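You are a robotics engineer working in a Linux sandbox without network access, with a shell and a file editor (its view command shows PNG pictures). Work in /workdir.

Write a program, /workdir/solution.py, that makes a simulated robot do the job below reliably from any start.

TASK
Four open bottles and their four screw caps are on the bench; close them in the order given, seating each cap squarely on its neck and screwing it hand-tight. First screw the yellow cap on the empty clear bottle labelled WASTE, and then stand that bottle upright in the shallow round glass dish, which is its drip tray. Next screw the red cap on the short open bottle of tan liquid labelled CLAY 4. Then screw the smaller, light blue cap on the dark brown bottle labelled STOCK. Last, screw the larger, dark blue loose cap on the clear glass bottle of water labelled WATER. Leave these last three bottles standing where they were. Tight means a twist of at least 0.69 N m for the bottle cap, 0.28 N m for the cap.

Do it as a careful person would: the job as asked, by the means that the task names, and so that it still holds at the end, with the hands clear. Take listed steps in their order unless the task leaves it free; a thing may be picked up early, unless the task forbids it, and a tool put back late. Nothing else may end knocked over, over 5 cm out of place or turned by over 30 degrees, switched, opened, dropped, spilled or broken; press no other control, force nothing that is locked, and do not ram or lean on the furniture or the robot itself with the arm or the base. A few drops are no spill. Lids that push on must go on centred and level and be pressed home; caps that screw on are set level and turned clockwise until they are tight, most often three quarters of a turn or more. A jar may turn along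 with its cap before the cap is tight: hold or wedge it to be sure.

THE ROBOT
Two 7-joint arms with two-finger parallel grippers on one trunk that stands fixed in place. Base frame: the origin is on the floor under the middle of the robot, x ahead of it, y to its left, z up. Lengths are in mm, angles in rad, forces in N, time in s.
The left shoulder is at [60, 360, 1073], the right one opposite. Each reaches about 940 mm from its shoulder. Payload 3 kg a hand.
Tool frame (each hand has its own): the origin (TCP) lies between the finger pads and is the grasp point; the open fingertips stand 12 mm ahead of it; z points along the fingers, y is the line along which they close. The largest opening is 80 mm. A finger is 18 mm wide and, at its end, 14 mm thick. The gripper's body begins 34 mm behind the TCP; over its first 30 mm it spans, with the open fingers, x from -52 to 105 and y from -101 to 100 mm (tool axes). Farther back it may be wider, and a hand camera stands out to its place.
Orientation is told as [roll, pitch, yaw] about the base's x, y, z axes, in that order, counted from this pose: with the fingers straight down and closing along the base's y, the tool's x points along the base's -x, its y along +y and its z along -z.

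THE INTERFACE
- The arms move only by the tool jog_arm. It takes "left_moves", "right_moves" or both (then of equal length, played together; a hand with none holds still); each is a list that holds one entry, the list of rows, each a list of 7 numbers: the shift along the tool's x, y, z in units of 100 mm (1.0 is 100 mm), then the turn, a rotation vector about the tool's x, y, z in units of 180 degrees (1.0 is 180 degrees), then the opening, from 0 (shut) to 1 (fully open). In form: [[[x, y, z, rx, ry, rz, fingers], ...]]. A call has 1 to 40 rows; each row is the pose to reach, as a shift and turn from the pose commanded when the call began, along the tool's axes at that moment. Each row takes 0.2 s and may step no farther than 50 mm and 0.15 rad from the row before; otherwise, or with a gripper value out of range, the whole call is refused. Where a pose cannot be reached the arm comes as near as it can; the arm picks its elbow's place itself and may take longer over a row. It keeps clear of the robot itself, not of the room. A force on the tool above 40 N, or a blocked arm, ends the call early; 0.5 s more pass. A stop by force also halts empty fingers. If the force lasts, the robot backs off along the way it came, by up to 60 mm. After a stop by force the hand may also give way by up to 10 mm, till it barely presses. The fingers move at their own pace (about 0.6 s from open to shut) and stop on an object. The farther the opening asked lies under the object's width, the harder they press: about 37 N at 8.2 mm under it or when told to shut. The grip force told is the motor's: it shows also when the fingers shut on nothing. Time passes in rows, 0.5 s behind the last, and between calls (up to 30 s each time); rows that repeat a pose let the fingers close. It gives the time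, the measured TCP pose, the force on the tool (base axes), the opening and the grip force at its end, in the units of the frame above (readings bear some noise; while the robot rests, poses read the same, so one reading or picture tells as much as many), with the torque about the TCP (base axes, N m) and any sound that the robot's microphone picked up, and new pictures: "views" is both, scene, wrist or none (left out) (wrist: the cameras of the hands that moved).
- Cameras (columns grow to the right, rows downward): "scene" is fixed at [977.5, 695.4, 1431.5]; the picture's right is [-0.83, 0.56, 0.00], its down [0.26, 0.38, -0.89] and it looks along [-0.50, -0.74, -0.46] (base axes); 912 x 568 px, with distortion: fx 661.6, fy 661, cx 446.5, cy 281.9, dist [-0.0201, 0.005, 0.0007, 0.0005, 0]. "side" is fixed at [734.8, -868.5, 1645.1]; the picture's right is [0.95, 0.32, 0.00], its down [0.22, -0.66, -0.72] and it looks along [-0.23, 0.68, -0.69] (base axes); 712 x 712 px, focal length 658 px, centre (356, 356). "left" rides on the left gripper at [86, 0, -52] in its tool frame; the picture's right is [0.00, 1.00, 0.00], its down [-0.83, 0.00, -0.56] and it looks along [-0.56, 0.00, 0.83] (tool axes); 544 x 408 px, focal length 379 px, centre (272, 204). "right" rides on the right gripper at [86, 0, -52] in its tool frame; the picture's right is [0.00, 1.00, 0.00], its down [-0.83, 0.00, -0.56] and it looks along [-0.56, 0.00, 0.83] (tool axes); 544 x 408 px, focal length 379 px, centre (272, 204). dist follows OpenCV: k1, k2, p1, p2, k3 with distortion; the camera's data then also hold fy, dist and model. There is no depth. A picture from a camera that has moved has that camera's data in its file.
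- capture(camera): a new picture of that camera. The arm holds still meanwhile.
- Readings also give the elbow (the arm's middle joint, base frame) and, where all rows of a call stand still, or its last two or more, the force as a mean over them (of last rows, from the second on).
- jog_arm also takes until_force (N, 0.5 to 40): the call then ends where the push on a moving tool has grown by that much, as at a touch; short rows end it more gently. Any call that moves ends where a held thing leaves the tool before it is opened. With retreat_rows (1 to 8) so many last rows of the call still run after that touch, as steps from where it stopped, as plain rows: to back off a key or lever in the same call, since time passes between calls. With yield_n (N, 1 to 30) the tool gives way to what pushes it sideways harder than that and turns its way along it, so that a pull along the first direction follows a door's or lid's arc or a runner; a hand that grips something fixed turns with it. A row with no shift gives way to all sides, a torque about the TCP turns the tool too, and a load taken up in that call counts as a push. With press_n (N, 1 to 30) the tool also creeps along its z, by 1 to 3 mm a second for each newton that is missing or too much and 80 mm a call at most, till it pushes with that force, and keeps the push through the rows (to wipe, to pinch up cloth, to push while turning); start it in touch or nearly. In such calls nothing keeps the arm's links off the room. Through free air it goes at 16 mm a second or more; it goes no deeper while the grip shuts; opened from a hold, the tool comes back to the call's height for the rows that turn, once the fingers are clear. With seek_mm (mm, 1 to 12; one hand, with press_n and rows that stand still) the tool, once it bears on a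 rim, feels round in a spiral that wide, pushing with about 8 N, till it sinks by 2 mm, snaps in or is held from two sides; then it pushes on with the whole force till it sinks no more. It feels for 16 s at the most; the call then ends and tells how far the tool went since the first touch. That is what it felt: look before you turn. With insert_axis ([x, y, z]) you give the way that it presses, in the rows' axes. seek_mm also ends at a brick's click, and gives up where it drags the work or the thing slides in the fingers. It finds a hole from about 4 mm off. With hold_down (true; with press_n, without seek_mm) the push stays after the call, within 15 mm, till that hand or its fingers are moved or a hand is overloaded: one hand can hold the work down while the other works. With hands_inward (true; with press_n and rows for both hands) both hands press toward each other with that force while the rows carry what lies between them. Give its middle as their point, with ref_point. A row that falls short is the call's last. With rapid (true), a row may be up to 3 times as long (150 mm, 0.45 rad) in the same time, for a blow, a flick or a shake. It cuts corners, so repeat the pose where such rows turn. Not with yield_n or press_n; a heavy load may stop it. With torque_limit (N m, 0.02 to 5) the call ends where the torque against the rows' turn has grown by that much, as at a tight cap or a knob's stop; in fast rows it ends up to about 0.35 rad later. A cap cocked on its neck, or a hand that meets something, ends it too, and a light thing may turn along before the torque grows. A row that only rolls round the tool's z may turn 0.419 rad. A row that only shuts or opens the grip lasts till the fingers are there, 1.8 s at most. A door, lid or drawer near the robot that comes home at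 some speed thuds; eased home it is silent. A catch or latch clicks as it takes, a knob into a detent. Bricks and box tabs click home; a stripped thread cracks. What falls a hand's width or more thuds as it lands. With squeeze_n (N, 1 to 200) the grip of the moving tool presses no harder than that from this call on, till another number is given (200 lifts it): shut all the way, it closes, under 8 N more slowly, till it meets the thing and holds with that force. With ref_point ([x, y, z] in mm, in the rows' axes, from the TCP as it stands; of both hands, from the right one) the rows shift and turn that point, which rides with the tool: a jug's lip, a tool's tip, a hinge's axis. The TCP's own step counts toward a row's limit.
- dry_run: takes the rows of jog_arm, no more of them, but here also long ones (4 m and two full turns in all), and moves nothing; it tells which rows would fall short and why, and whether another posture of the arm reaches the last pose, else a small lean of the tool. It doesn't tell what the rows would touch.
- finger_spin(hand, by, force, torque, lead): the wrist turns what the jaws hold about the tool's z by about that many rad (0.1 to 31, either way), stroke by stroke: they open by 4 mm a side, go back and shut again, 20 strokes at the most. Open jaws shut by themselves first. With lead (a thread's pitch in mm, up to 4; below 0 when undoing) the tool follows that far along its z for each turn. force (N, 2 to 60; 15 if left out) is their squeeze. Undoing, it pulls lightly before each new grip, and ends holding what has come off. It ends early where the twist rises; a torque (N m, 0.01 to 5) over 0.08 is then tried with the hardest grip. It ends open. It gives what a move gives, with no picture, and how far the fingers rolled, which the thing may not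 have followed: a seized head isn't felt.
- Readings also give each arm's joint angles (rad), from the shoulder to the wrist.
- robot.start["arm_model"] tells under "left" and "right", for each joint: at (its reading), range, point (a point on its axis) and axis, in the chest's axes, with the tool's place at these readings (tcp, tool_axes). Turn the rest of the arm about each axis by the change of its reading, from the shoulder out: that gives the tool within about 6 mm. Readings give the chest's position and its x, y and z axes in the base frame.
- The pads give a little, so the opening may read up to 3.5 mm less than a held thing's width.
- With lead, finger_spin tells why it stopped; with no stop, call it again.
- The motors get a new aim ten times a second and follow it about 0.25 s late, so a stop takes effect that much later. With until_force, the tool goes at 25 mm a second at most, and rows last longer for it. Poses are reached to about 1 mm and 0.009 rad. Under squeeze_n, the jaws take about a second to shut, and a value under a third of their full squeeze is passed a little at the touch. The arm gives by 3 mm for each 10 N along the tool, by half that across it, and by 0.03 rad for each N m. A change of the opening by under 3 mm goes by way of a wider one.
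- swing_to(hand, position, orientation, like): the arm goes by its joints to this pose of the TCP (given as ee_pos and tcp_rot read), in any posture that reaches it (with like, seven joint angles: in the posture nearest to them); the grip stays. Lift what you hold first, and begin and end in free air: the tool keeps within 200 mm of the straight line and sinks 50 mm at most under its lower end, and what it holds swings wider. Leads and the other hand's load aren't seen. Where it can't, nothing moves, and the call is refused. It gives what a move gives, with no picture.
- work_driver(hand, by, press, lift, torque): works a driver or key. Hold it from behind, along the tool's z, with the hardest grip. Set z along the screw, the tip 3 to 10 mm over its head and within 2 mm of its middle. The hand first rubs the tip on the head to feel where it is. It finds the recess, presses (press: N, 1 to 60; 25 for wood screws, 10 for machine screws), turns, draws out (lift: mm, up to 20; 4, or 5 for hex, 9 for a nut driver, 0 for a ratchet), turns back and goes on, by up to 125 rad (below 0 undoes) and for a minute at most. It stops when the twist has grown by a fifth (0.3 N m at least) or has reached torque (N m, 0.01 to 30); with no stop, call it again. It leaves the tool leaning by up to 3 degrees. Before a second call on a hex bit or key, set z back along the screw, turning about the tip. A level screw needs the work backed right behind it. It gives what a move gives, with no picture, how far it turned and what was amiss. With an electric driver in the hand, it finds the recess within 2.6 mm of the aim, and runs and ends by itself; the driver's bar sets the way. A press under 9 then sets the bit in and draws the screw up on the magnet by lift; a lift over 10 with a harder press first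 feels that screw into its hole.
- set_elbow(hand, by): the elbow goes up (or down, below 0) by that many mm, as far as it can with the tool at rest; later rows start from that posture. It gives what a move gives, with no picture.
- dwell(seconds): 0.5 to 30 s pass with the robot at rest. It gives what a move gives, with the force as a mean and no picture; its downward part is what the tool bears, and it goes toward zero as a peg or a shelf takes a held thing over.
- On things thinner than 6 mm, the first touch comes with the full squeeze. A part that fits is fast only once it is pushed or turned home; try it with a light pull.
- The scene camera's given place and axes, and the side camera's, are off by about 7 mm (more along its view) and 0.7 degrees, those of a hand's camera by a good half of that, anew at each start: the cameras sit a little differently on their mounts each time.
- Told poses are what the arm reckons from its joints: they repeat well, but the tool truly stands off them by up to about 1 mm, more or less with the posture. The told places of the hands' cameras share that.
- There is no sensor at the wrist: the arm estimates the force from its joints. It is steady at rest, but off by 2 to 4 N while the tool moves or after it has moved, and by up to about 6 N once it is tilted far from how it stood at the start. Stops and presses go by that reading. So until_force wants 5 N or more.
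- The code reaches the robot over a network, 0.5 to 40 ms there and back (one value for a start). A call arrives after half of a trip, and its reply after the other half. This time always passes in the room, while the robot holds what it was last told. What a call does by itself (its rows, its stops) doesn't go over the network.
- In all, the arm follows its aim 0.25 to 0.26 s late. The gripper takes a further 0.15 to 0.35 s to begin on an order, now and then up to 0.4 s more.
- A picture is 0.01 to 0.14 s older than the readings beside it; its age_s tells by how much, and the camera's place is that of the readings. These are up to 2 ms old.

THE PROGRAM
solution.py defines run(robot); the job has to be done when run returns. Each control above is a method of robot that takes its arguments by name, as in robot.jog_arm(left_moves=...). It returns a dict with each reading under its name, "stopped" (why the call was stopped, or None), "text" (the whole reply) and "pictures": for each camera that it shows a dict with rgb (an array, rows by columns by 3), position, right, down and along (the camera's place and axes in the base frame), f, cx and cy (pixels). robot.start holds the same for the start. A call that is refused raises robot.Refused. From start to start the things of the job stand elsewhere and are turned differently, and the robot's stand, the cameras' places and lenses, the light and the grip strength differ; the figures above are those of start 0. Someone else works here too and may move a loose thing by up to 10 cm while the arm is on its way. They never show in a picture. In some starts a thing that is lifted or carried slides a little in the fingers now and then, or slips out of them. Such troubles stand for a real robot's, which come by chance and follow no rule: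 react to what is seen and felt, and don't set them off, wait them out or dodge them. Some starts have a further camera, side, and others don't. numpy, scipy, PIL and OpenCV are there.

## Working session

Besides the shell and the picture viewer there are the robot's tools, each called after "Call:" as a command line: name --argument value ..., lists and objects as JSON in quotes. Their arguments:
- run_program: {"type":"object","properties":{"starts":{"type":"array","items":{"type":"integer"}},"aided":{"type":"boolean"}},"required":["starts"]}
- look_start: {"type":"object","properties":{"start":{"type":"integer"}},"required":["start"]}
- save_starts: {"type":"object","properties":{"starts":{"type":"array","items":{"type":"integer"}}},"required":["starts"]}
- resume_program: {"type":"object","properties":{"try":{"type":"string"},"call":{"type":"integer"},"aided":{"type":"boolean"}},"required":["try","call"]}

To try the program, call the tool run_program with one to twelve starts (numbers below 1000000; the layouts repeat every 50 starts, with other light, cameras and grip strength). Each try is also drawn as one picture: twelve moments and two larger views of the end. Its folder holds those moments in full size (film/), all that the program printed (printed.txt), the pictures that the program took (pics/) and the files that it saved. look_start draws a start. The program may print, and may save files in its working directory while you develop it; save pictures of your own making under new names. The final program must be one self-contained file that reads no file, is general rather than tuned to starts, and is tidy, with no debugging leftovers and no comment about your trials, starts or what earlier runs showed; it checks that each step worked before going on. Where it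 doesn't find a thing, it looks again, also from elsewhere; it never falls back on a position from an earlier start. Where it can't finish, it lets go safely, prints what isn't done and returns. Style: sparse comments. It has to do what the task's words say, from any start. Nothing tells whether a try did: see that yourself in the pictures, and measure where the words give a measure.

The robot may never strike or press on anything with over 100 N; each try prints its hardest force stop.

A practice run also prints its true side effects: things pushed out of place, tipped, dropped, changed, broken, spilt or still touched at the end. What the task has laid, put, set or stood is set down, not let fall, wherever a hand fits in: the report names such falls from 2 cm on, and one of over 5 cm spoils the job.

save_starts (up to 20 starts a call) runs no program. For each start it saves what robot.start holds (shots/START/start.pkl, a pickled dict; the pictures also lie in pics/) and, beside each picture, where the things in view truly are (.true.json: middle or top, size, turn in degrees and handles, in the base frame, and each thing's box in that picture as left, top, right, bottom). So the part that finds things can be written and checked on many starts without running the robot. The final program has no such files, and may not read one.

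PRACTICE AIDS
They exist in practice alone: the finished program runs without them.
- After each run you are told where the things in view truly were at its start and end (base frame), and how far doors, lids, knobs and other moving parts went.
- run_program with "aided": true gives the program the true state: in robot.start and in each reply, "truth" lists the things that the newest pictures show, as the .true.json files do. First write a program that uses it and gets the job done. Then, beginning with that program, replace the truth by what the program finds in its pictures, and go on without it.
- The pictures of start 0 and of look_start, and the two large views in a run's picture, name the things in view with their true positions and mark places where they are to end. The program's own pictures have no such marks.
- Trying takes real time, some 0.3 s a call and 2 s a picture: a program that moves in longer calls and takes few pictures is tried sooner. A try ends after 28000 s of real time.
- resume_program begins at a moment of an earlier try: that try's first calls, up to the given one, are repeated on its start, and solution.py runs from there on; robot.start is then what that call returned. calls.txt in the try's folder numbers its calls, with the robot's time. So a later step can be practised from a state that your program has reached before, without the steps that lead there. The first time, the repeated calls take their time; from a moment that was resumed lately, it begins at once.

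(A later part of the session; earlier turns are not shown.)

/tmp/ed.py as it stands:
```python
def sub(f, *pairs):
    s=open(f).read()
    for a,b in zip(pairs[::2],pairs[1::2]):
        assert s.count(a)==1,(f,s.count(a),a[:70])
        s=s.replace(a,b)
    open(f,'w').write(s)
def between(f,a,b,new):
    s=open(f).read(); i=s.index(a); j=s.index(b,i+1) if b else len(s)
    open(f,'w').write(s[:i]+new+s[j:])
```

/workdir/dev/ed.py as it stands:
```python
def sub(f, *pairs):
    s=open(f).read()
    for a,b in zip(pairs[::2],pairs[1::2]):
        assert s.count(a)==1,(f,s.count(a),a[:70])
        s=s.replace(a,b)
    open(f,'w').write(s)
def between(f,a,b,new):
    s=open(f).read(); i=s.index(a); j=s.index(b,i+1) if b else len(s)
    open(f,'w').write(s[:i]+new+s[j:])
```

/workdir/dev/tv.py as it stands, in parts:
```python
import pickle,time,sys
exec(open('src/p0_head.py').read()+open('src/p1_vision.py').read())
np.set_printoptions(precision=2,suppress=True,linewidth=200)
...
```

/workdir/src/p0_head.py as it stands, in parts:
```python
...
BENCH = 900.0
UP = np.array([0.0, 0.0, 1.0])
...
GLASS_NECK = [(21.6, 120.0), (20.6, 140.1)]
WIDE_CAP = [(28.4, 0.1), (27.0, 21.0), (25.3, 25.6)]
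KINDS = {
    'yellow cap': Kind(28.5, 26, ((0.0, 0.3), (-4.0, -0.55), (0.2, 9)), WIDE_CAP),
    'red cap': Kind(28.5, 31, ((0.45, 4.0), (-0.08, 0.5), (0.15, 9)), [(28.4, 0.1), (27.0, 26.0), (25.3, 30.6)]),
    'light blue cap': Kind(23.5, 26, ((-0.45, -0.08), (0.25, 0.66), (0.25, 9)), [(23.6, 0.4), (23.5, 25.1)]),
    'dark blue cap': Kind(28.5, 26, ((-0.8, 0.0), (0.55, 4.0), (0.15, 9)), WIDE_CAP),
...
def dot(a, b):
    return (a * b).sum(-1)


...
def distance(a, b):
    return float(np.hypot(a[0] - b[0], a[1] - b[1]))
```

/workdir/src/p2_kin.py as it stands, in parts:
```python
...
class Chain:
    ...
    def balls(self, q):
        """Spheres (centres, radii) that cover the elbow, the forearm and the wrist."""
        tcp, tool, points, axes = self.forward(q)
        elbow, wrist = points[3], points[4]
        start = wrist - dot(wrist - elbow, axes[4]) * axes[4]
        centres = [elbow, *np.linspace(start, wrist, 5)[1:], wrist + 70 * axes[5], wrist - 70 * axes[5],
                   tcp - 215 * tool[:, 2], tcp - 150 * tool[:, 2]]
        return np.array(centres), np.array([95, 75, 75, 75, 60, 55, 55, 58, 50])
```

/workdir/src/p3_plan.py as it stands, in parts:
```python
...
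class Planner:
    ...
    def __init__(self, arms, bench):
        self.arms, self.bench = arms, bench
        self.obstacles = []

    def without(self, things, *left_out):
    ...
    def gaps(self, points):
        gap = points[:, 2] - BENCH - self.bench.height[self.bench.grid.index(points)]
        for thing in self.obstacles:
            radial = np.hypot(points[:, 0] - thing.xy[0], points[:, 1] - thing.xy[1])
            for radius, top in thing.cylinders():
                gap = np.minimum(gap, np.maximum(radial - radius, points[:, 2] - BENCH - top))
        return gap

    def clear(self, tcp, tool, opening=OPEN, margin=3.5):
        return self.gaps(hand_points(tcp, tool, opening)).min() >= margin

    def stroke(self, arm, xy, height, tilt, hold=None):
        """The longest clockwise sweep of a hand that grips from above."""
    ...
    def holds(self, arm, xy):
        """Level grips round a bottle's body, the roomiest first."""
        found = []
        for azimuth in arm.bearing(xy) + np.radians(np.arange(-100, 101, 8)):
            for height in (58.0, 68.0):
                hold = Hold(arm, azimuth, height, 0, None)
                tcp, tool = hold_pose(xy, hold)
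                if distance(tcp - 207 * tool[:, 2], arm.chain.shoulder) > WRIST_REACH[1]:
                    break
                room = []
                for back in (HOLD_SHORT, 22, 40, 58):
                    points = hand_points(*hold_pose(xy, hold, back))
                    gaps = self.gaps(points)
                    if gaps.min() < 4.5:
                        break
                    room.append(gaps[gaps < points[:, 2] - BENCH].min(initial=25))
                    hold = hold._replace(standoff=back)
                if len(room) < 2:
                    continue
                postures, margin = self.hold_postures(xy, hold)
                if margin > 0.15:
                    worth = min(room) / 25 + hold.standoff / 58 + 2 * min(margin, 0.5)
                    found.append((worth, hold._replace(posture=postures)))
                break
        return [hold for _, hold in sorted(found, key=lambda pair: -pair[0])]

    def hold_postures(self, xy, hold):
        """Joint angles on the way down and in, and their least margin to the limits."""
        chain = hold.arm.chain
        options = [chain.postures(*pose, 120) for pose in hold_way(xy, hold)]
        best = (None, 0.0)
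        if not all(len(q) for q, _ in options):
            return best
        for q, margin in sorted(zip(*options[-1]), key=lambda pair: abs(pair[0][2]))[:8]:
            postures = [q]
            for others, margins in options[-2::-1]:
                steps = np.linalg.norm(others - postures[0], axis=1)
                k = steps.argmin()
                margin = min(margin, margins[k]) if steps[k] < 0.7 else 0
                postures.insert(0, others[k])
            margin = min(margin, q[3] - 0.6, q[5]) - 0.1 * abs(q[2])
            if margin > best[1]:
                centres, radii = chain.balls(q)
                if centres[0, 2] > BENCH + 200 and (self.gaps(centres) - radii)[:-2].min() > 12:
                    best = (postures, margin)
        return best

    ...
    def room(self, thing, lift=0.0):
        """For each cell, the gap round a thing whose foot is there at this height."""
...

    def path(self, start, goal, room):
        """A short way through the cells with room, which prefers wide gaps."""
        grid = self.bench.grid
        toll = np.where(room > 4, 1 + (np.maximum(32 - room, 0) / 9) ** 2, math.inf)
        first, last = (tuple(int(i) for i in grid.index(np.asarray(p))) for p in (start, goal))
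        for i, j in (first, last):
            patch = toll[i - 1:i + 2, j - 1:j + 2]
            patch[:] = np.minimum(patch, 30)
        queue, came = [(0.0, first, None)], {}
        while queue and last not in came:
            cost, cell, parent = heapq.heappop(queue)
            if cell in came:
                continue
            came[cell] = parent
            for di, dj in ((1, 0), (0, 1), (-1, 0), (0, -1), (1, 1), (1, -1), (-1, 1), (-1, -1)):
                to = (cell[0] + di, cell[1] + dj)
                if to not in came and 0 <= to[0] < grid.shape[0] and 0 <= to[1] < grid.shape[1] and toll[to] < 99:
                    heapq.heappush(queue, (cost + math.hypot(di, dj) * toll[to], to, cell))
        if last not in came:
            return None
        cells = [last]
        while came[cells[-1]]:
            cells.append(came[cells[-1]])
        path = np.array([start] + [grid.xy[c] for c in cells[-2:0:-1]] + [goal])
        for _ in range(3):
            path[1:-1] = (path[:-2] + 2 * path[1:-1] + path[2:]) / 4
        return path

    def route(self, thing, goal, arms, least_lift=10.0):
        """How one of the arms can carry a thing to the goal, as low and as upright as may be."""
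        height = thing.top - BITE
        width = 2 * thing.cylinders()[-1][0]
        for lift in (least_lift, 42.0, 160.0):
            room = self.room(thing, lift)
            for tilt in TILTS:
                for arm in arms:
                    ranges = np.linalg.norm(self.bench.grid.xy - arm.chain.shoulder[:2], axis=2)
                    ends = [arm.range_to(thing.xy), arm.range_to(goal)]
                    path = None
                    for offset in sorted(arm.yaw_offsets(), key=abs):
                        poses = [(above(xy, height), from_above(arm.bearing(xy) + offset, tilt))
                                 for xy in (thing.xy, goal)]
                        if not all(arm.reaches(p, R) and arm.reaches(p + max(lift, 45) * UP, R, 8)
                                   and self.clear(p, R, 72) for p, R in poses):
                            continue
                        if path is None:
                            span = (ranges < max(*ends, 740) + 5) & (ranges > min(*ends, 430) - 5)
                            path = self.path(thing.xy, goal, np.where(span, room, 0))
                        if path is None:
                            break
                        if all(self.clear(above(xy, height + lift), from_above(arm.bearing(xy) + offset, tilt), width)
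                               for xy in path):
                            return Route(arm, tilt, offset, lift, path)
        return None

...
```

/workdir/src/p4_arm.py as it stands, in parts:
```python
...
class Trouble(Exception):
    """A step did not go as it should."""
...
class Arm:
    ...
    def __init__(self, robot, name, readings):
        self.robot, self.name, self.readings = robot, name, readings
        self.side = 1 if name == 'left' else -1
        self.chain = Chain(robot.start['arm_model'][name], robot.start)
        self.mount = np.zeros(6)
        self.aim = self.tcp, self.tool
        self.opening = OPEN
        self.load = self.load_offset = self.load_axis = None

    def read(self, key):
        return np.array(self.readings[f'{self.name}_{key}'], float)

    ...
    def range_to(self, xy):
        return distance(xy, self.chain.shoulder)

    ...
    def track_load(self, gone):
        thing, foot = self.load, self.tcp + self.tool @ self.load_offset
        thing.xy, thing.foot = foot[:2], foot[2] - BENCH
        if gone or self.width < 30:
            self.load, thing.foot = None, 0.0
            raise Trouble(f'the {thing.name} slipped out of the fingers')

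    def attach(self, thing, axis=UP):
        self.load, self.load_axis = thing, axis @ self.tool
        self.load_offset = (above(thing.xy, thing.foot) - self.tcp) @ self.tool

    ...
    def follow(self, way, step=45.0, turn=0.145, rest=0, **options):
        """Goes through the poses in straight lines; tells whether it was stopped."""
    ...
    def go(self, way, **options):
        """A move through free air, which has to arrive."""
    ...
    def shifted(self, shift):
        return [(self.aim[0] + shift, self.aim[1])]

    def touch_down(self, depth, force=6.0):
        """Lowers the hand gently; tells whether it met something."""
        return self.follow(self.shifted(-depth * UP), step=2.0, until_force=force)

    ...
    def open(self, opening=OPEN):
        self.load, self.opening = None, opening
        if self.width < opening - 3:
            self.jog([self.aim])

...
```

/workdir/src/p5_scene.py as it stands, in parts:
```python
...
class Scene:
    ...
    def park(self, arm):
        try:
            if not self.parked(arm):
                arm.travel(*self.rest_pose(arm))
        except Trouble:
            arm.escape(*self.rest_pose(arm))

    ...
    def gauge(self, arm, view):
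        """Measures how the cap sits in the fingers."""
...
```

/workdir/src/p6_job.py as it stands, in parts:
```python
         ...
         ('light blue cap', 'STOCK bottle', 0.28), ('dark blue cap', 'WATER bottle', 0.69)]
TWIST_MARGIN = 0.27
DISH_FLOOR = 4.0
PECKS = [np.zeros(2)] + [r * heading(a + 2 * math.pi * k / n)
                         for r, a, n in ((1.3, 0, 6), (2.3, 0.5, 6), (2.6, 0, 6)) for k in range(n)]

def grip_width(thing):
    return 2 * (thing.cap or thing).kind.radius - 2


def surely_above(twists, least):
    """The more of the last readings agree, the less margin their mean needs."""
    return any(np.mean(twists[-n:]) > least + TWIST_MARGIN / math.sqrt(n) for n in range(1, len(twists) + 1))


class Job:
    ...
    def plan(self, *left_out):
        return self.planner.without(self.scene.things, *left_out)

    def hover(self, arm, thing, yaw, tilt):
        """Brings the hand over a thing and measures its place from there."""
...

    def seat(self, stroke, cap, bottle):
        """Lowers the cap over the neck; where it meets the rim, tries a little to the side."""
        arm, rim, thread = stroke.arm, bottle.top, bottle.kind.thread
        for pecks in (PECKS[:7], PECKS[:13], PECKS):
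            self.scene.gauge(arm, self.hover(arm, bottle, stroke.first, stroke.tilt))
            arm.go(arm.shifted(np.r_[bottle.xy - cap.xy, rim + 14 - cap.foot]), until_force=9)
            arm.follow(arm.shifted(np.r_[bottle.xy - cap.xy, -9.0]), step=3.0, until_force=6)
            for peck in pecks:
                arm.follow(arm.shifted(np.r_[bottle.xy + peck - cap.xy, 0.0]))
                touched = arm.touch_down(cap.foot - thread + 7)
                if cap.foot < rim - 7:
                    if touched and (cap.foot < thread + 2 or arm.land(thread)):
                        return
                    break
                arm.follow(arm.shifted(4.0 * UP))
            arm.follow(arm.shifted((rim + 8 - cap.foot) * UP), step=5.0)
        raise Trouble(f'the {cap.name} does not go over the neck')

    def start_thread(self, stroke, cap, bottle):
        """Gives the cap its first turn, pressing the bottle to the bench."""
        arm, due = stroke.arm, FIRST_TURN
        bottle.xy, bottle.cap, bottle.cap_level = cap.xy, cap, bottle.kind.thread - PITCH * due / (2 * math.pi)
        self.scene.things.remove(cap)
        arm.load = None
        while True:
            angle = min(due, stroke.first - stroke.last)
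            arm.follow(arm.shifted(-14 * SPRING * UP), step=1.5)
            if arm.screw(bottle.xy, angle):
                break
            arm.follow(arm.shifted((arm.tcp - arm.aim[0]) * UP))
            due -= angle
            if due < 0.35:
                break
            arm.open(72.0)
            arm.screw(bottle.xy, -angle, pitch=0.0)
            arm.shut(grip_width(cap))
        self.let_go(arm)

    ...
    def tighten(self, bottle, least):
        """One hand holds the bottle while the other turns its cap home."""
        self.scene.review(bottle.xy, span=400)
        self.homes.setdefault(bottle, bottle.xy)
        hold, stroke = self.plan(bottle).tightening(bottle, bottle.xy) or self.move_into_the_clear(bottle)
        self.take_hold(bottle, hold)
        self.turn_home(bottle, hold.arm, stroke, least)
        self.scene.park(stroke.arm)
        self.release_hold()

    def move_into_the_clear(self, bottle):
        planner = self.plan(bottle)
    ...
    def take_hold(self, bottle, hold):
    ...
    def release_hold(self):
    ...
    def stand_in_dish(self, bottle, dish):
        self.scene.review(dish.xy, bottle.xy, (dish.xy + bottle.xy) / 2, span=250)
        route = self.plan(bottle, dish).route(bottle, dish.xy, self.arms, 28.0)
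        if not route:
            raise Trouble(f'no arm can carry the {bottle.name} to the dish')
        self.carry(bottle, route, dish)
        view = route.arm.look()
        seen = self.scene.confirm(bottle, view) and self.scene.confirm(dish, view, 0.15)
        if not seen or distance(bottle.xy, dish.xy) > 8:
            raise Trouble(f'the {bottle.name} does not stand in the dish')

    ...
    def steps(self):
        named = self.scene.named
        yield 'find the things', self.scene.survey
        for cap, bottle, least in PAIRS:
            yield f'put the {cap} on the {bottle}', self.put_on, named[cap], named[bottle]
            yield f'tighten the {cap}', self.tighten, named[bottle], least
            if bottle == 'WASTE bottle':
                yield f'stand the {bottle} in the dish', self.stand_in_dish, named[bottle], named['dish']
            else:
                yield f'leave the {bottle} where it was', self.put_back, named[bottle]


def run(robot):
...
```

```bash
cd /workdir && python3 - <<'E'
exec(open('dev/ed.py').read())
f='src/p6_job.py'
sub('src/p0_head.py',"WIDE_CAP = [(28.4, 0.1), (27.0, 21.0), (25.3, 25.6)]","WIDE_CAP = [(28.5, 0.0), (27.0, 21.0), (25.4, 25.7)]",
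"[(28.4, 0.1), (27.0, 26.0), (25.3, 30.6)]","[(28.4, 0.1), (27.0, 26.0), (25.3, 30.7)]","[(23.6, 0.4), (23.5, 25.1)]","[(23.7, 0.4), (23.6, 25.1)]")
between(f,'PECKS = [','def grip_width','\n\n')
sub(f,'TWIST_MARGIN = 0.27','TWIST_MARGIN = 0.4','def surely_above(','''def likeliest_offset(misses):
    """Where the neck most likely is, given the offsets at which the cap has met its rim."""
    offsets = np.mgrid[-4:4.1:0.25, -4:4.1:0.25].reshape(2, -1).T
    odds = 1 / (1 + dot(offsets, offsets) / 3) ** 3
    for miss in misses:
        odds *= 1 - np.exp(-dot(offsets - miss, offsets - miss) ** 2)
    return offsets[odds.argmax()]


def surely_above(''',
'''        self.take_hold(bottle, hold)
''','''        self.planner.tried.append((bottle.xy, hold.azimuth))
        self.take_hold(bottle, hold)
''','''        self.scene.park(stroke.arm)
        self.release_hold()
''','''        self.scene.park(stroke.arm)
        self.release_hold()
        self.planner.tried.clear()
''',
'''span=250)
        route = self.plan(bottle, dish)''','''span=250)
        if distance(bottle.xy, dish.xy) <= 8:
            return
        route = self.plan(bottle, dish)''',
'''self.put_back, named[bottle]
''','''self.put_back, named[bottle]
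        yield 'check that the WASTE bottle is still in the dish', self.stand_in_dish, named['WASTE bottle'], named['dish']
''')
between(f,'    def seat(','    def start_thread(','''    def seat(self, stroke, cap, bottle):
        """Lowers the cap over the neck; where it meets the rim, tries a little to the side."""
        arm, rim, thread = stroke.arm, bottle.top, bottle.kind.thread
        for tries in (9, 14, 20):
            self.scene.gauge(arm, self.hover(arm, bottle, stroke.first, stroke.tilt))
            arm.go(arm.shifted(np.r_[bottle.xy - cap.xy, rim + 14 - cap.foot]), until_force=9)
            arm.follow(arm.shifted(np.r_[bottle.xy - cap.xy, -9.0]), step=3.0, until_force=6)
            misses = []
            while len(misses) < tries:
                arm.follow(arm.shifted(np.r_[bottle.xy + likeliest_offset(misses) - cap.xy, 0.0]))
                if not arm.touch_down(cap.foot - thread + 10):
                    raise Trouble(f'the {bottle.name} is no longer under its cap')
                if cap.foot < rim - 7:
                    if cap.foot > thread + 2:
                        arm.touch_down(cap.foot - thread + 4, 9)
                    return
                misses.append(cap.xy - bottle.xy)
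                arm.follow(arm.shifted(4.0 * UP))
        raise Trouble(f'the {cap.name} does not go over the neck')

''')
sub('src/p4_arm.py',"if gone or self.width < 30:","if gone or self.width < self.load_width - 7:",
"self.load = self.load_offset = self.load_axis = None","self.load = self.load_offset = self.load_axis = self.load_width = None",
"self.load, self.load_axis = thing, axis @ self.tool","self.load, self.load_axis, self.load_width = thing, axis @ self.tool, self.width")
sub('src/p2_kin.py','"""Spheres (centres, radii) that cover the elbow, the forearm and the wrist."""','"""Spheres (centres, radii) that cover the elbow, the upper arm, the forearm and the wrist."""',
"centres = [elbow, *np.linspace(start, wrist, 5)[1:], wrist + 70 * axes[5], wrist - 70 * axes[5],\n                   tcp",
"centres = [elbow, (elbow + self.shoulder) / 2, *np.linspace(start, wrist, 5)[1:],\n                   wrist + 70 * axes[5], wrist - 70 * axes[5], tcp","[95, 75, 75, 75, 60","[95, 75, 75, 75, 75, 60")
sub('src/p3_plan.py',"        self.obstacles = []\n","        self.obstacles, self.tried = [], []\n",
'''            for height in (58.0, 68.0):
''','''            if any(distance(xy, place) < 30 and abs(azimuth - angle) < 0.2 for place, angle in self.tried):
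                continue
            for height in (58.0, 68.0):
''',
'''                if centres[0, 2] > BENCH + 200 and (self.gaps(centres) - radii)[:-2].min() > 12:
''','''                apart = min(other.range_to(centre) - radius for centre, radius in zip(centres, radii)) > 130
                if apart and centres[0, 2] > BENCH + 200 and (self.gaps(centres) - radii)[:-2].min() > 12:
''',"        chain = hold.arm.chain\n","        chain, other = hold.arm.chain, next(arm for arm in self.arms if arm is not hold.arm)\n",
'''    def path(self, start, goal, room):
        """A short way through the cells with room, which prefers wide gaps."""''','''    def path(self, start, goal, room, risky=False):
        """A short way through the cells with room, which prefers wide gaps and shuns risky cells."""''',
"1 + (np.maximum(32 - room, 0) / 9) ** 2, math.inf)","1 + (np.maximum(32 - room, 0) / 9) ** 2 + 4 * risky, math.inf)",
"np.where(span, room, 0))","np.where(span, room, 0), self.room(thing) < 0)")
E
./build.sh dbg; sed -n 1,40p dev/tp.py | cut -c1-200
```

```text
1737 solution.py
import pickle,time,sys,json,glob
exec(''.join(open(f'src/{f}.py').read() for f in('p0_head','p1_vision','p2_kin','p3_plan')))
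np.set_printoptions(precision=2,suppress=True,linewidth=200)
class A:
    def __init__(s,n,st): s.name=n;s.chain=Chain(st['arm_model'][n],st);s.side=1 if n=='left' else -1
    def bearing(self,xy): return math.atan2(xy[1]-self.chain.shoulder[1],xy[0]-self.chain.shoulder[0])
    def range_to(self,xy): return distance(xy,self.chain.shoulder)
    def yaw_offsets(self): return np.sort(self.side*YAW_STEP*np.arange(-20,11))
    def reaches(self,tcp,tool,extra=0.):
        line=tcp-207*tool[:,2]-self.chain.shoulder
        along=line@tool[:,2]
        d=math.hypot(along,np.linalg.norm(line-along*tool[:,2])-88)
        return 215<d<WRIST_REACH[1]+extra
    def natural(self,tcp,tool):
        q,m=self.chain.postures(tcp,tool,240)
        return q[np.argmin(q[:,2]**2+.3*q[:,4]**2+.1*q[:,0]**2)] if len(q) else None
class B: pass
def layout(s):
    T={}
    for f in glob.glob(f'shots/{s}/pics/*.true.json'):
        for t in json.load(open(f))['things']:
            n={'waste bottle':'WASTE bottle','water bottle':'WATER bottle','sample bottle':'CLAY 4 bottle','lab bottle':'STOCK bottle','petri dish':'dish'}.get(t['name'])
            if t['name']=='bottle cap' and t['centre'][2]==915: n='red cap'
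            if n: T[n]=Thing(n,np.array(t['centre'][:2]))
    a=math.pi/4 if s==10 else 0;R=np.array([heading(a),heading(a+math.pi/2)]).T
    for n,p in(('yellow cap',(70,80)),('dark blue cap',(-10,-460)),('light blue cap',(-10,-340))): T[n]=Thing(n,T['red cap'].xy+R@p)
    b=B();b.grid=Grid(10.);u=(b.grid.xy-T['red cap'].xy)@R+[630,280];x,y=u[...,0],u[...,1]
    b.top=x>542;b.height=np.zeros(x.shape)
    b.height[(x>822+(y+430)*.17)&(y>-450)&(y<-100)]=210;b.height[(x>845)&(y>-110)&(y<-40)]=120
    b.height[(x>870)&(y>285)&(y<475)]=80;b.height[(x>830)&(y>520)]=250;b.height[x>1000]=250
    return T,b
if __name__=='__main__':
  for s in map(int,sys.argv[1:]):
    st=pickle.load(open(f'shots/{s}/start.pkl','rb'));arms=[A('left',st),A('right',st)]
    T,b=layout(s);P=Planner(arms,b);L=list(T.values());t0=time.time();out=f'{s:2d}'
    ds=lambda k:'none' if not k else f"{k.arm.name[0]}{math.degrees(k.tilt):.0f}/{math.degrees(k.first-k.last):.0f}"
    for c,n in(('yellow cap','WASTE bottle'),('red cap','CLAY 4 bottle'),('light blue cap','STOCK bottle'),('dark blue cap','WATER bottle')):
        c,t=T[c],T[n];L.remove(c);t.cap=c;t.cap_level=t.kind.height+4-c.kind.height;P.without(L,t)
        k=P.best_stroke([a for a in arms if a.range_to(c.xy)<790],t.xy,t.top-4)
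        out+=f' | {n[:5]} {ds(k)}'
```

Call:
run_program --starts '[6,10,14,15,16,17,18,19,20,21,22,23]' --aided true

```text
start 6: the program ran to its end; ended at 906 s after 442 calls; force stops 0; side effects: none; picture: runs/011_start6/film.png
truly, at the start (base frame, mm): waste bottle middle [642.0, 41.0, 970.0], turned 55.0 degrees; petri dish middle [731.0, -481.0, 907.0], turned -114.0 degrees; sample bottle middle [840.0, 135.0, 957.0], turned 77.0 degrees; lab bottle middle [750.0, -23.0, 968.0], turned -22.0 degrees; water bottle middle [816.0, -144.0, 970.0], turned -86.0 degrees; bottle cap middle [680.0, 230.0, 915.0], turned -90.0 degrees; bottle cap middle [750.0, 310.0, 913.0], turned -90.0 degrees; bottle cap middle [670.0, -230.0, 913.0], turned -90.0 degrees; cap middle [670.0, -110.0, 913.0], turned -90.0 degrees
truly, at the end (base frame, mm): waste bottle middle [730.0, -481.0, 974.0], turned -6.0 degrees; petri dish middle [731.0, -481.0, 907.0], turned -114.0 degrees; sample bottle middle [830.0, 137.0, 957.0], turned 72.0 degrees; lab bottle middle [752.0, -26.0, 968.0], turned -36.0 degrees; water bottle middle [817.0, -146.0, 970.0], turned -103.0 degrees
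truly, parts that move: centrifuge mains switch turns from -12 (shut) to 12 (open) degrees: -12 at the start, -12 to -12 on the way, -12 at the end; centrifuge lid turns from 0 (shut) to 100 (open) degrees: -0 at the start, -0 to -0 on the way, -0 at the end
!! 124 carry the WASTE bottle slipped out of the fingers
!! 262 put_back the CLAY 4 bottle does not stand where it was
All four bottles are closed.
real 1300 s, cpu 18 s, calls 442, views 63

start 10: the program ran to its end; ended at 802 s after 395 calls; force stops 0; side effects: none; picture: runs/011_start10/film.png
truly, at the start (base frame, mm): waste bottle middle [343.0, 461.0, 970.0], turned 88.0 degrees; petri dish middle [673.0, 136.0, 907.0], turned -32.0 degrees; sample bottle middle [393.0, 632.0, 957.0], turned 52.0 degrees; lab bottle middle [522.0, 515.0, 968.0], turned -51.0 degrees; water bottle middle [590.0, 323.0, 970.0], turned -135.0 degrees; cap middle [445.0, 361.0, 913.0], turned -45.0 degrees; bottle cap middle [212.0, 608.0, 915.0], turned -45.0 degrees; bottle cap middle [530.0, 276.0, 913.0], turned -45.0 degrees; bottle cap middle [205.0, 714.0, 913.0], turned -45.0 degrees
truly, at the end (base frame, mm): waste bottle middle [673.0, 136.0, 974.0], turned 43.0 degrees; petri dish middle [673.0, 136.0, 907.0], turned -32.0 degrees; sample bottle middle [393.0, 633.0, 957.0], turned 36.0 degrees; lab bottle middle [523.0, 516.0, 968.0], turned -56.0 degrees; water bottle middle [589.0, 324.0, 970.0], turned -141.0 degrees; bottle cap middle [393.0, 633.0, 1001.0], turned 81.0 degrees; tube cap middle [374.0, 883.0, 966.0], turned -45.0 degrees; tube cap middle [402.0, 855.0, 966.0], turned -45.0 degrees; tube cap middle [345.0, 912.0, 966.0], turned -45.0 degrees; tube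 cap middle [317.0, 940.0, 966.0], turned -45.0 degrees; sample tube middle [374.0, 883.0, 936.0], turned -45.0 degrees; sample tube middle [402.0, 855.0, 936.0], turned -45.0 degrees; sample tube middle [345.0, 912.0, 936.0], turned -45.0 degrees; sample tube middle [317.0, 940.0, 936.0], turned -45.0 degrees; tube stand middle [346.0, 884.0, 915.0], turned -45.0 degrees; centrifuge mains switch middle [113.0, 941.0, 941.0], turned to -12.0 degrees (shut -12.0, open 12.0)
truly, parts that move: pressure knob turns from 0 (shut) to 270 (open) degrees: 135 at the start, 135 to 135 on the way, 135 at the end; centrifuge mains switch turns from -12 (shut) to 12 (open) degrees: -12 at the start, -12 to -12 on the way, -12 at the end; centrifuge lid turns from 0 (shut) to 100 (open) degrees: -0 at the start, -0 to -0 on the way, -0 at the end; centrifuge stop button slides from 0 (shut) to 3 (open) mm: -0 at the start, -0 to -0 on the way, -0 at the end; centrifuge start button slides from 0 (shut) to 3 (open) mm: -0 at the start, -0 to -0 on the way, -0 at the end
All four bottles are closed.
real 1184 s, cpu 33 s, calls 395, views 68

start 14: the program ran to its end; ended at 684 s after 336 calls; force stops 0; side effects: none; picture: runs/011_start14/film.png
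truly, at the start (base frame, mm): waste bottle middle [755.0, -9.0, 970.0], turned -65.0 degrees; petri dish middle [694.0, -577.0, 907.0], turned -59.0 degrees; sample bottle middle [755.0, 105.0, 957.0], turned -126.0 degrees; lab bottle middle [599.0, -71.0, 968.0], turned -76.0 degrees; water bottle middle [747.0, -361.0, 970.0], turned 131.0 degrees; bottle cap middle [620.0, -280.0, 913.0], turned -90.0 degrees; cap middle [620.0, -160.0, 913.0], turned -90.0 degrees; bottle cap middle [630.0, 180.0, 915.0], turned -90.0 degrees; long capillary tube middle [873.0, -446.0, 1072.0]; green capillary tube middle [884.0, -393.0, 1037.0]; medium capillary tube middle [900.0, -329.0, 1072.0]; gas manifold middle [872.0, -315.0, 994.0], turned -90.0 degrees; vial head middle [897.0, -407.0, 995.0], turned -90.0 degrees; vial head middle [887.0, -468.0, 995.0], turned -90.0 degrees; bottle cap middle [700.0, 260.0, 913.0], turned -90.0 degrees; vial head middle [911.0, -346.0, 1000.0], turned -90.0 degrees
truly, at the end (base frame, mm): waste bottle middle [693.0, -578.0, 974.0], turned -129.0 degrees; petri dish middle [694.0, -577.0, 907.0], turned -59.0 degrees; sample bottle middle [754.0, 106.0, 957.0], turned -153.0 degrees; lab bottle middle [599.0, -71.0, 968.0], turned -76.0 degrees; water bottle middle [747.0, -361.0, 970.0], turned 131.0 degrees
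truly, parts that move: centrifuge mains switch turns from -12 (shut) to 12 (open) degrees: -12 at the start, -12 to -12 on the way, -12 at the end; centrifuge stop button slides from 0 (shut) to 3 (open) mm: -0 at the start, -0 to -0 on the way, -0 at the end; centrifuge lid turns from 0 (shut) to 100 (open) degrees: -0 at the start, -0 to -0 on the way, -0 at the end
!! 269 hover the light blue cap slipped out of the fingers
!! 284 hover the light blue cap is no longer where it was
!! 296 hover the light blue cap is no longer where it was
!! 308 hover the light blue cap is no longer where it was
!! 321 hover the light blue cap is no longer where it was
!! 334 hover the light blue cap is no longer where it was
Stopped: the light blue cap is no longer where it was.
Not done: put the light blue cap on the STOCK bottle; tighten the light blue cap; leave the STOCK bottle where it was; put the dark blue cap on the WATER bottle; tighten the dark blue cap; leave the WATER bottle where it was; check that the WASTE bottle is still in the dish
real 903 s, cpu 16 s, calls 336, views 56

start 15: the program ran to its end; ended at 861 s after 439 calls; force stops 0; side effects: none; picture: runs/011_start15/film.png
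truly, at the start (base frame, mm): waste bottle middle [638.0, -11.0, 970.0], turned 104.0 degrees; petri dish middle [776.0, -589.0, 907.0], turned -19.0 degrees; sample bottle middle [750.0, 97.0, 957.0], turned 174.0 degrees; lab bottle middle [782.0, -128.0, 968.0], turned -11.0 degrees; water bottle middle [647.0, -402.0, 970.0], turned 136.0 degrees; bottle cap middle [670.0, -280.0, 913.0], turned -90.0 degrees; cap middle [670.0, -160.0, 913.0], turned -90.0 degrees; bottle cap middle [680.0, 180.0, 915.0], turned -90.0 degrees
truly, at the end (base frame, mm): waste bottle middle [775.0, -589.0, 974.0], turned 46.0 degrees; petri dish middle [776.0, -589.0, 907.0], turned -19.0 degrees; sample bottle middle [748.0, 97.0, 957.0], turned 163.0 degrees; lab bottle middle [783.0, -126.0, 968.0], turned -24.0 degrees; water bottle middle [647.0, -401.0, 970.0], turned 133.0 degrees
truly, parts that move: centrifuge mains switch turns from -12 (shut) to 12 (open) degrees: -12 at the start, -12 to -12 on the way, -12 at the end; centrifuge stop button slides from 0 (shut) to 3 (open) mm: -0 at the start, -0 to -0 on the way, -0 at the end; top drawer slides from 0 (shut) to 475 (open) mm: 0 at the start, 0 to 0 on the way, 0 at the end
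!! 255 take_hold it found no way there; nothing moved
All four bottles are closed.
real 1216 s, cpu 17 s, calls 438, views 62

start 16: the program ran to its end; ended at 1188 s after 595 calls; force stops 0; side effects: none; picture: runs/011_start16/film.png
truly, at the start (base frame, mm): waste bottle middle [664.0, 92.0, 970.0], turned -114.0 degrees; petri dish middle [765.0, -480.0, 907.0], turned 78.0 degrees; sample bottle middle [820.0, 150.0, 957.0], turned -90.0 degrees; lab bottle middle [803.0, 61.0, 968.0], turned -20.0 degrees; water bottle middle [661.0, -28.0, 970.0], turned -11.0 degrees; bottle cap middle [680.0, 230.0, 915.0], turned -90.0 degrees; bottle cap middle [670.0, -230.0, 913.0], turned -90.0 degrees; bottle cap middle [750.0, 310.0, 913.0], turned -90.0 degrees; cap middle [670.0, -110.0, 913.0], turned -90.0 degrees
truly, at the end (base frame, mm): waste bottle middle [762.0, -480.0, 974.0], turned -172.0 degrees; petri dish middle [765.0, -480.0, 907.0], turned 78.0 degrees; sample bottle middle [821.0, 150.0, 957.0], turned -111.0 degrees; lab bottle middle [802.0, 60.0, 968.0], turned -55.0 degrees; water bottle middle [663.0, -26.0, 970.0], turned -21.0 degrees
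truly, parts that move: centrifuge mains switch turns from -12 (shut) to 12 (open) degrees: -12 at the start, -12 to -12 on the way, -12 at the end; centrifuge stop button slides from 0 (shut) to 3 (open) mm: -0 at the start, -0 to -0 on the way, -0 at the end; centrifuge start button slides from 0 (shut) to 3 (open) mm: -0 at the start, -0 to -0 on the way, -0 at the end; centrifuge lid turns from 0 (shut) to 100 (open) degrees: -0 at the start, -0 to -0 on the way, -0 at the end; top drawer slides from 0 (shut) to 475 (open) mm: 0 at the start, 0 to 0 on the way, 0 at the end
!! 460 stand_in_dish no arm can carry the WASTE bottle to the dish
!! 487 review the dish is nowhere to be seen
!! 514 review the dish is nowhere to be seen
!! 544 review the dish is nowhere to be seen
!! 573 review the dish is nowhere to be seen
!! 593 overlook the left hand did not get through
Stopped: the left hand did not get through.
Not done: check that the WASTE bottle is still in the dish
real 1579 s, cpu 25 s, calls 595, views 109

start 17: the program ran to its end; ended at 833 s after 425 calls; force stops 0; side effects: none; picture: runs/011_start17/film.png
truly, at the start (base frame, mm): waste bottle middle [666.0, 52.0, 970.0], turned 131.0 degrees; petri dish middle [698.0, -309.0, 907.0], turned -36.0 degrees; sample bottle middle [607.0, 158.0, 957.0], turned 168.0 degrees; lab bottle middle [771.0, 50.0, 968.0], turned -175.0 degrees; water bottle middle [737.0, -83.0, 970.0], turned -21.0 degrees; bottle cap middle [620.0, -180.0, 913.0], turned -90.0 degrees; cap middle [620.0, -60.0, 913.0], turned -90.0 degrees; bottle cap middle [630.0, 280.0, 915.0], turned -90.0 degrees; bottle cap middle [700.0, 360.0, 913.0], turned -90.0 degrees; medium capillary tube middle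 [900.0, -230.0, 1072.0]; long capillary tube middle [873.0, -346.0, 1072.0]; green capillary tube middle [884.0, -293.0, 1037.0]; gas manifold middle [871.0, -215.0, 994.0], turned -90.0 degrees; vial head middle [919.0, -183.0, 998.0], turned -90.0 degrees; vial head middle [911.0, -247.0, 1000.0], turned -90.0 degrees; vial head middle [897.0, -307.0, 995.0], turned -90.0 degrees
truly, at the end (base frame, mm): waste bottle middle [699.0, -309.0, 974.0], turned 99.0 degrees; petri dish middle [698.0, -309.0, 907.0], turned -36.0 degrees; sample bottle middle [608.0, 158.0, 957.0], turned 162.0 degrees; lab bottle middle [772.0, 48.0, 968.0], turned 168.0 degrees; water bottle middle [737.0, -84.0, 970.0], turned -38.0 degrees
truly, parts that move: centrifuge mains switch turns from -12 (shut) to 12 (open) degrees: -12 at the start, -12 to -12 on the way, -12 at the end; top drawer slides from 0 (shut) to 475 (open) mm: 0 at the start, 0 to 0 on the way, 0 at the end
!! 48 hover the yellow cap slipped out of the fingers
All four bottles are closed.
real 1180 s, cpu 15 s, calls 425, views 58

start 18: the program ran to its end; ended at 508 s after 212 calls; force stops 0; side effects: none; picture: runs/011_start18/film.png
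truly, at the start (base frame, mm): waste bottle middle [678.0, 174.0, 970.0], turned -145.0 degrees; petri dish middle [761.0, -115.0, 907.0], turned -2.0 degrees; sample bottle middle [777.0, 171.0, 957.0], turned 11.0 degrees; lab bottle middle [791.0, 37.0, 968.0], turned 162.0 degrees; water bottle middle [643.0, 24.0, 970.0], turned -5.0 degrees; bottle cap middle [630.0, 280.0, 915.0], turned -90.0 degrees; bottle cap middle [700.0, 360.0, 913.0], turned -90.0 degrees; medium capillary tube middle [900.0, -230.0, 1072.0]; bottle cap middle [620.0, -180.0, 913.0], turned -90.0 degrees; long capillary tube middle [873.0, -346.0, 1072.0]; green capillary tube middle [884.0, -293.0, 1037.0]; cap middle [620.0, -60.0, 913.0], turned -90.0 degrees; gas manifold middle [871.0, -215.0, 994.0], turned -90.0 degrees; vial head middle [911.0, -247.0, 1000.0], turned -90.0 degrees; vial head middle [919.0, -183.0, 998.0], turned -90.0 degrees; vial head middle [897.0, -307.0, 995.0], turned -90.0 degrees
truly, at the end (base frame, mm): waste bottle middle [684.0, 166.0, 970.0], turned -155.0 degrees; petri dish middle [761.0, -115.0, 907.0], turned -2.0 degrees; sample bottle middle [777.0, 171.0, 957.0], turned 11.0 degrees; lab bottle middle [791.0, 37.0, 968.0], turned 162.0 degrees; water bottle middle [643.0, 24.0, 970.0], turned -5.0 degrees
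truly, parts that move: centrifuge mains switch turns from -12 (shut) to 12 (open) degrees: -12 at the start, -12 to -12 on the way, -12 at the end; centrifuge lid turns from 0 (shut) to 100 (open) degrees: -0 at the start, -0 to -0 on the way, -0 at the end
!! 116 carry the dish is no longer where it was
!! 134 carry the dish is no longer where it was
!! 153 carry the dish is no longer where it was
!! 173 carry the dish is no longer where it was
!! 189 carry the dish is no longer where it was
!! 207 carry the dish is no longer where it was
Stopped: the dish is no longer where it was.
Not done: stand the WASTE bottle in the dish; put the red cap on the CLAY 4 bottle; tighten the red cap; leave the CLAY 4 bottle where it was; put the light blue cap on the STOCK bottle; tighten the light blue cap; leave the STOCK bottle where it was; put the dark blue cap on the WATER bottle; tighten the dark blue cap; leave the WATER bottle where it was; check that the WASTE bottle is still in the dish
real 667 s, cpu 12 s, calls 212, views 40

start 19: the program ran to its end; ended at 845 s after 434 calls; force stops 0; side effects: none; picture: runs/011_start19/film.png
truly, at the start (base frame, mm): waste bottle middle [599.0, 77.0, 970.0], turned 30.0 degrees; petri dish middle [707.0, -427.0, 907.0], turned 74.0 degrees; sample bottle middle [736.0, 47.0, 957.0], turned -170.0 degrees; lab bottle middle [725.0, -84.0, 968.0], turned 113.0 degrees; water bottle middle [747.0, -294.0, 970.0], turned -23.0 degrees; cap middle [620.0, -160.0, 913.0], turned -90.0 degrees; bottle cap middle [620.0, -280.0, 913.0], turned -90.0 degrees; bottle cap middle [630.0, 180.0, 915.0], turned -90.0 degrees; bottle cap middle [700.0, 260.0, 913.0], turned -90.0 degrees; medium capillary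 tube middle [900.0, -330.0, 1072.0]
truly, at the end (base frame, mm): waste bottle middle [707.0, -428.0, 974.0], turned -31.0 degrees; petri dish middle [707.0, -427.0, 907.0], turned 74.0 degrees; sample bottle middle [737.0, 46.0, 957.0], turned -177.0 degrees; lab bottle middle [726.0, -88.0, 968.0], turned 106.0 degrees; water bottle middle [749.0, -298.0, 970.0], turned -43.0 degrees
truly, parts that move: centrifuge mains switch turns from -12 (shut) to 12 (open) degrees: -12 at the start, -12 to -12 on the way, -12 at the end; centrifuge stop button slides from 0 (shut) to 3 (open) mm: -0 at the start, -0 to -0 on the way, -0 at the end; top drawer slides from 0 (shut) to 475 (open) mm: 0 at the start, 0 to 0 on the way, 0 at the end
!! 125 carry the WASTE bottle slipped out of the fingers
All four bottles are closed.
real 1232 s, cpu 17 s, calls 434, views 58

start 20: the program ran to its end; ended at 757 s after 376 calls; force stops 0; side effects: none; picture: runs/011_start20/film.png
truly, at the start (base frame, mm): waste bottle middle [585.0, 84.0, 970.0], turned -18.0 degrees; petri dish middle [714.0, -465.0, 907.0], turned 146.0 degrees; sample bottle middle [753.0, 137.0, 957.0], turned 58.0 degrees; lab bottle middle [783.0, -31.0, 968.0], turned -177.0 degrees; water bottle middle [637.0, -337.0, 970.0], turned 114.0 degrees; bottle cap middle [630.0, 230.0, 915.0], turned -90.0 degrees; bottle cap middle [700.0, 310.0, 913.0], turned -90.0 degrees; bottle cap middle [620.0, -230.0, 913.0], turned -90.0 degrees; cap middle [620.0, -110.0, 913.0], turned -90.0 degrees; medium capillary tube middle [900.0, -280.0, 1072.0]; long capillary tube middle [873.0, -396.0, 1072.0]; green capillary tube middle [884.0, -343.0, 1037.0]
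truly, at the end (base frame, mm): waste bottle middle [712.0, -465.0, 974.0], turned -85.0 degrees; petri dish middle [714.0, -465.0, 907.0], turned 146.0 degrees; sample bottle middle [752.0, 134.0, 957.0], turned 44.0 degrees; lab bottle middle [785.0, -30.0, 968.0], turned 166.0 degrees; water bottle middle [637.0, -341.0, 970.0], turned 102.0 degrees
truly, parts that move: centrifuge mains switch turns from -12 (shut) to 12 (open) degrees: -12 at the start, -12 to -12 on the way, -12 at the end; top drawer slides from 0 (shut) to 475 (open) mm: 0 at the start, 0 to 0 on the way, 0 at the end
All four bottles are closed.
real 1099 s, cpu 15 s, calls 376, views 53

start 21: the program ran to its end; ended at 745 s after 367 calls; force stops 0; side effects: none; picture: runs/011_start21/film.png
truly, at the start (base frame, mm): waste bottle middle [654.0, 15.0, 970.0], turned -178.0 degrees; petri dish middle [749.0, -395.0, 907.0], turned -107.0 degrees; sample bottle middle [659.0, 132.0, 957.0], turned 20.0 degrees; lab bottle middle [709.0, -130.0, 968.0], turned 179.0 degrees; water bottle middle [716.0, -259.0, 970.0], turned -163.0 degrees; bottle cap middle [630.0, 230.0, 915.0], turned -90.0 degrees; bottle cap middle [620.0, -230.0, 913.0], turned -90.0 degrees; long capillary tube middle [873.0, -396.0, 1072.0]; medium capillary tube middle [900.0, -280.0, 1072.0]; green capillary tube middle [884.0, -343.0, 1037.0]; bottle cap middle [700.0, 310.0, 913.0], turned -90.0 degrees; cap middle [620.0, -110.0, 913.0], turned -90.0 degrees; gas manifold middle [871.0, -265.0, 994.0], turned -90.0 degrees; vial head middle [897.0, -357.0, 995.0], turned -90.0 degrees; vial head middle [911.0, -297.0, 1000.0], turned -90.0 degrees; vial head middle [886.0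, -418.0, 995.0], turned -90.0 degrees
truly, at the end (base frame, mm): waste bottle middle [748.0, -395.0, 974.0], turned 144.0 degrees; petri dish middle [749.0, -395.0, 907.0], turned -107.0 degrees; sample bottle middle [658.0, 131.0, 957.0], turned 12.0 degrees; lab bottle middle [707.0, -133.0, 968.0], turned 169.0 degrees; water bottle middle [715.0, -262.0, 970.0], turned -171.0 degrees
truly, parts that move: centrifuge mains switch turns from -12 (shut) to 12 (open) degrees: -12 at the start, -12 to -12 on the way, -12 at the end; top drawer slides from 0 (shut) to 475 (open) mm: 0 at the start, 0 to 0 on the way, 0 at the end
All four bottles are closed.
real 1060 s, cpu 16 s, calls 367, views 57

start 22: the program ran to its end; ended at 717 s after 349 calls; force stops 0; side effects: none; picture: runs/011_start22/film.png
truly, at the start (base frame, mm): waste bottle middle [605.0, 14.0, 970.0], turned 108.0 degrees; petri dish middle [591.0, -412.0, 907.0], turned -77.0 degrees; sample bottle middle [740.0, 106.0, 957.0], turned -16.0 degrees; lab bottle middle [582.0, 114.0, 968.0], turned 177.0 degrees; water bottle middle [696.0, -245.0, 970.0], turned 158.0 degrees; bottle cap middle [570.0, -230.0, 913.0], turned -90.0 degrees; bottle cap middle [580.0, 230.0, 915.0], turned -90.0 degrees; cap middle [570.0, -110.0, 913.0], turned -90.0 degrees; bottle cap middle [650.0, 310.0, 913.0], turned -90.0 degrees; medium capillary tube middle [850.0, -280.0, 1072.0]; long capillary tube middle [823.0, -396.0, 1072.0]; green capillary tube middle [834.0, -343.0, 1037.0]; gas manifold middle [821.0, -265.0, 994.0], turned -90.0 degrees; vial head middle [861.0, -297.0, 1000.0], turned -90.0 degrees; vial head middle [869.0, -233.0, 998.0], turned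 -90.0 degrees; vial head middle [847.0, -357.0, 995.0], turned -90.0 degrees
truly, at the end (base frame, mm): waste bottle middle [590.0, -412.0, 974.0], turned 47.0 degrees; petri dish middle [591.0, -412.0, 907.0], turned -77.0 degrees; sample bottle middle [741.0, 105.0, 957.0], turned -20.0 degrees; lab bottle middle [579.0, 111.0, 968.0], turned 163.0 degrees; water bottle middle [693.0, -249.0, 970.0], turned 149.0 degrees; bottle cap middle [590.0, -412.0, 1034.0], turned -119.0 degrees; centrifuge mains switch middle [746.0, 535.0, 941.0], turned to -12.0 degrees (shut -12.0, open 12.0)
truly, parts that move: centrifuge mains switch turns from -12 (shut) to 12 (open) degrees: -12 at the start, -12 to -12 on the way, -12 at the end; centrifuge stop button slides from 0 (shut) to 3 (open) mm: -0 at the start, -0 to -0 on the way, -0 at the end; centrifuge start button slides from 0 (shut) to 3 (open) mm: -0 at the start, -0 to -0 on the way, -0 at the end; top drawer slides from 0 (shut) to 475 (open) mm: 0 at the start, 0 to 0 on the way, 0 at the end
All four bottles are closed.
real 1048 s, cpu 15 s, calls 349, views 51

start 23: the program ran to its end; ended at 823 s after 411 calls; force stops 0; side effects: none; picture: runs/011_start23/film.png
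truly, at the start (base frame, mm): waste bottle middle [578.0, 77.0, 970.0], turned -92.0 degrees; petri dish middle [745.0, -558.0, 907.0], turned 4.0 degrees; sample bottle middle [751.0, 85.0, 957.0], turned -170.0 degrees; lab bottle middle [725.0, -76.0, 968.0], turned -159.0 degrees; water bottle middle [749.0, -218.0, 970.0], turned 66.0 degrees; bottle cap middle [630.0, 230.0, 915.0], turned -90.0 degrees; bottle cap middle [700.0, 310.0, 913.0], turned -90.0 degrees; bottle cap middle [620.0, -230.0, 913.0], turned -90.0 degrees; cap middle [620.0, -110.0, 913.0], turned -90.0 degrees; tube cap middle [939.0, 270.0, 966.0], turned -90.0 degrees; tube cap middle [939.0, 310.0, 966.0], turned -90.0 degrees; tube cap middle [939.0, 350.0, 966.0], turned -90.0 degrees; centrifuge mains switch middle [796.0, 535.0, 941.0], turned to -12.0 degrees (shut -12.0, open 12.0); tube cap middle [939.0, 390.0, 966.0], turned -90.0 degrees; sample tube middle [939.0, 270.0, 936.0], turned -90.0 degrees; sample tube middle [939.0, 310.0, 936.0], turned -90.0 degrees
truly, at the end (base frame, mm): waste bottle middle [744.0, -558.0, 974.0], turned -161.0 degrees; petri dish middle [745.0, -558.0, 907.0], turned 4.0 degrees; sample bottle middle [751.0, 84.0, 957.0], turned -176.0 degrees; lab bottle middle [724.0, -77.0, 968.0], turned -170.0 degrees; water bottle middle [749.0, -220.0, 970.0], turned 58.0 degrees
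truly, parts that move: centrifuge mains switch turns from -12 (shut) to 12 (open) degrees: -12 at the start, -12 to -12 on the way, -12 at the end
!! 331 take_hold it found no way there; nothing moved
All four bottles are closed.
real 1201 s, cpu 19 s, calls 410, views 61
```

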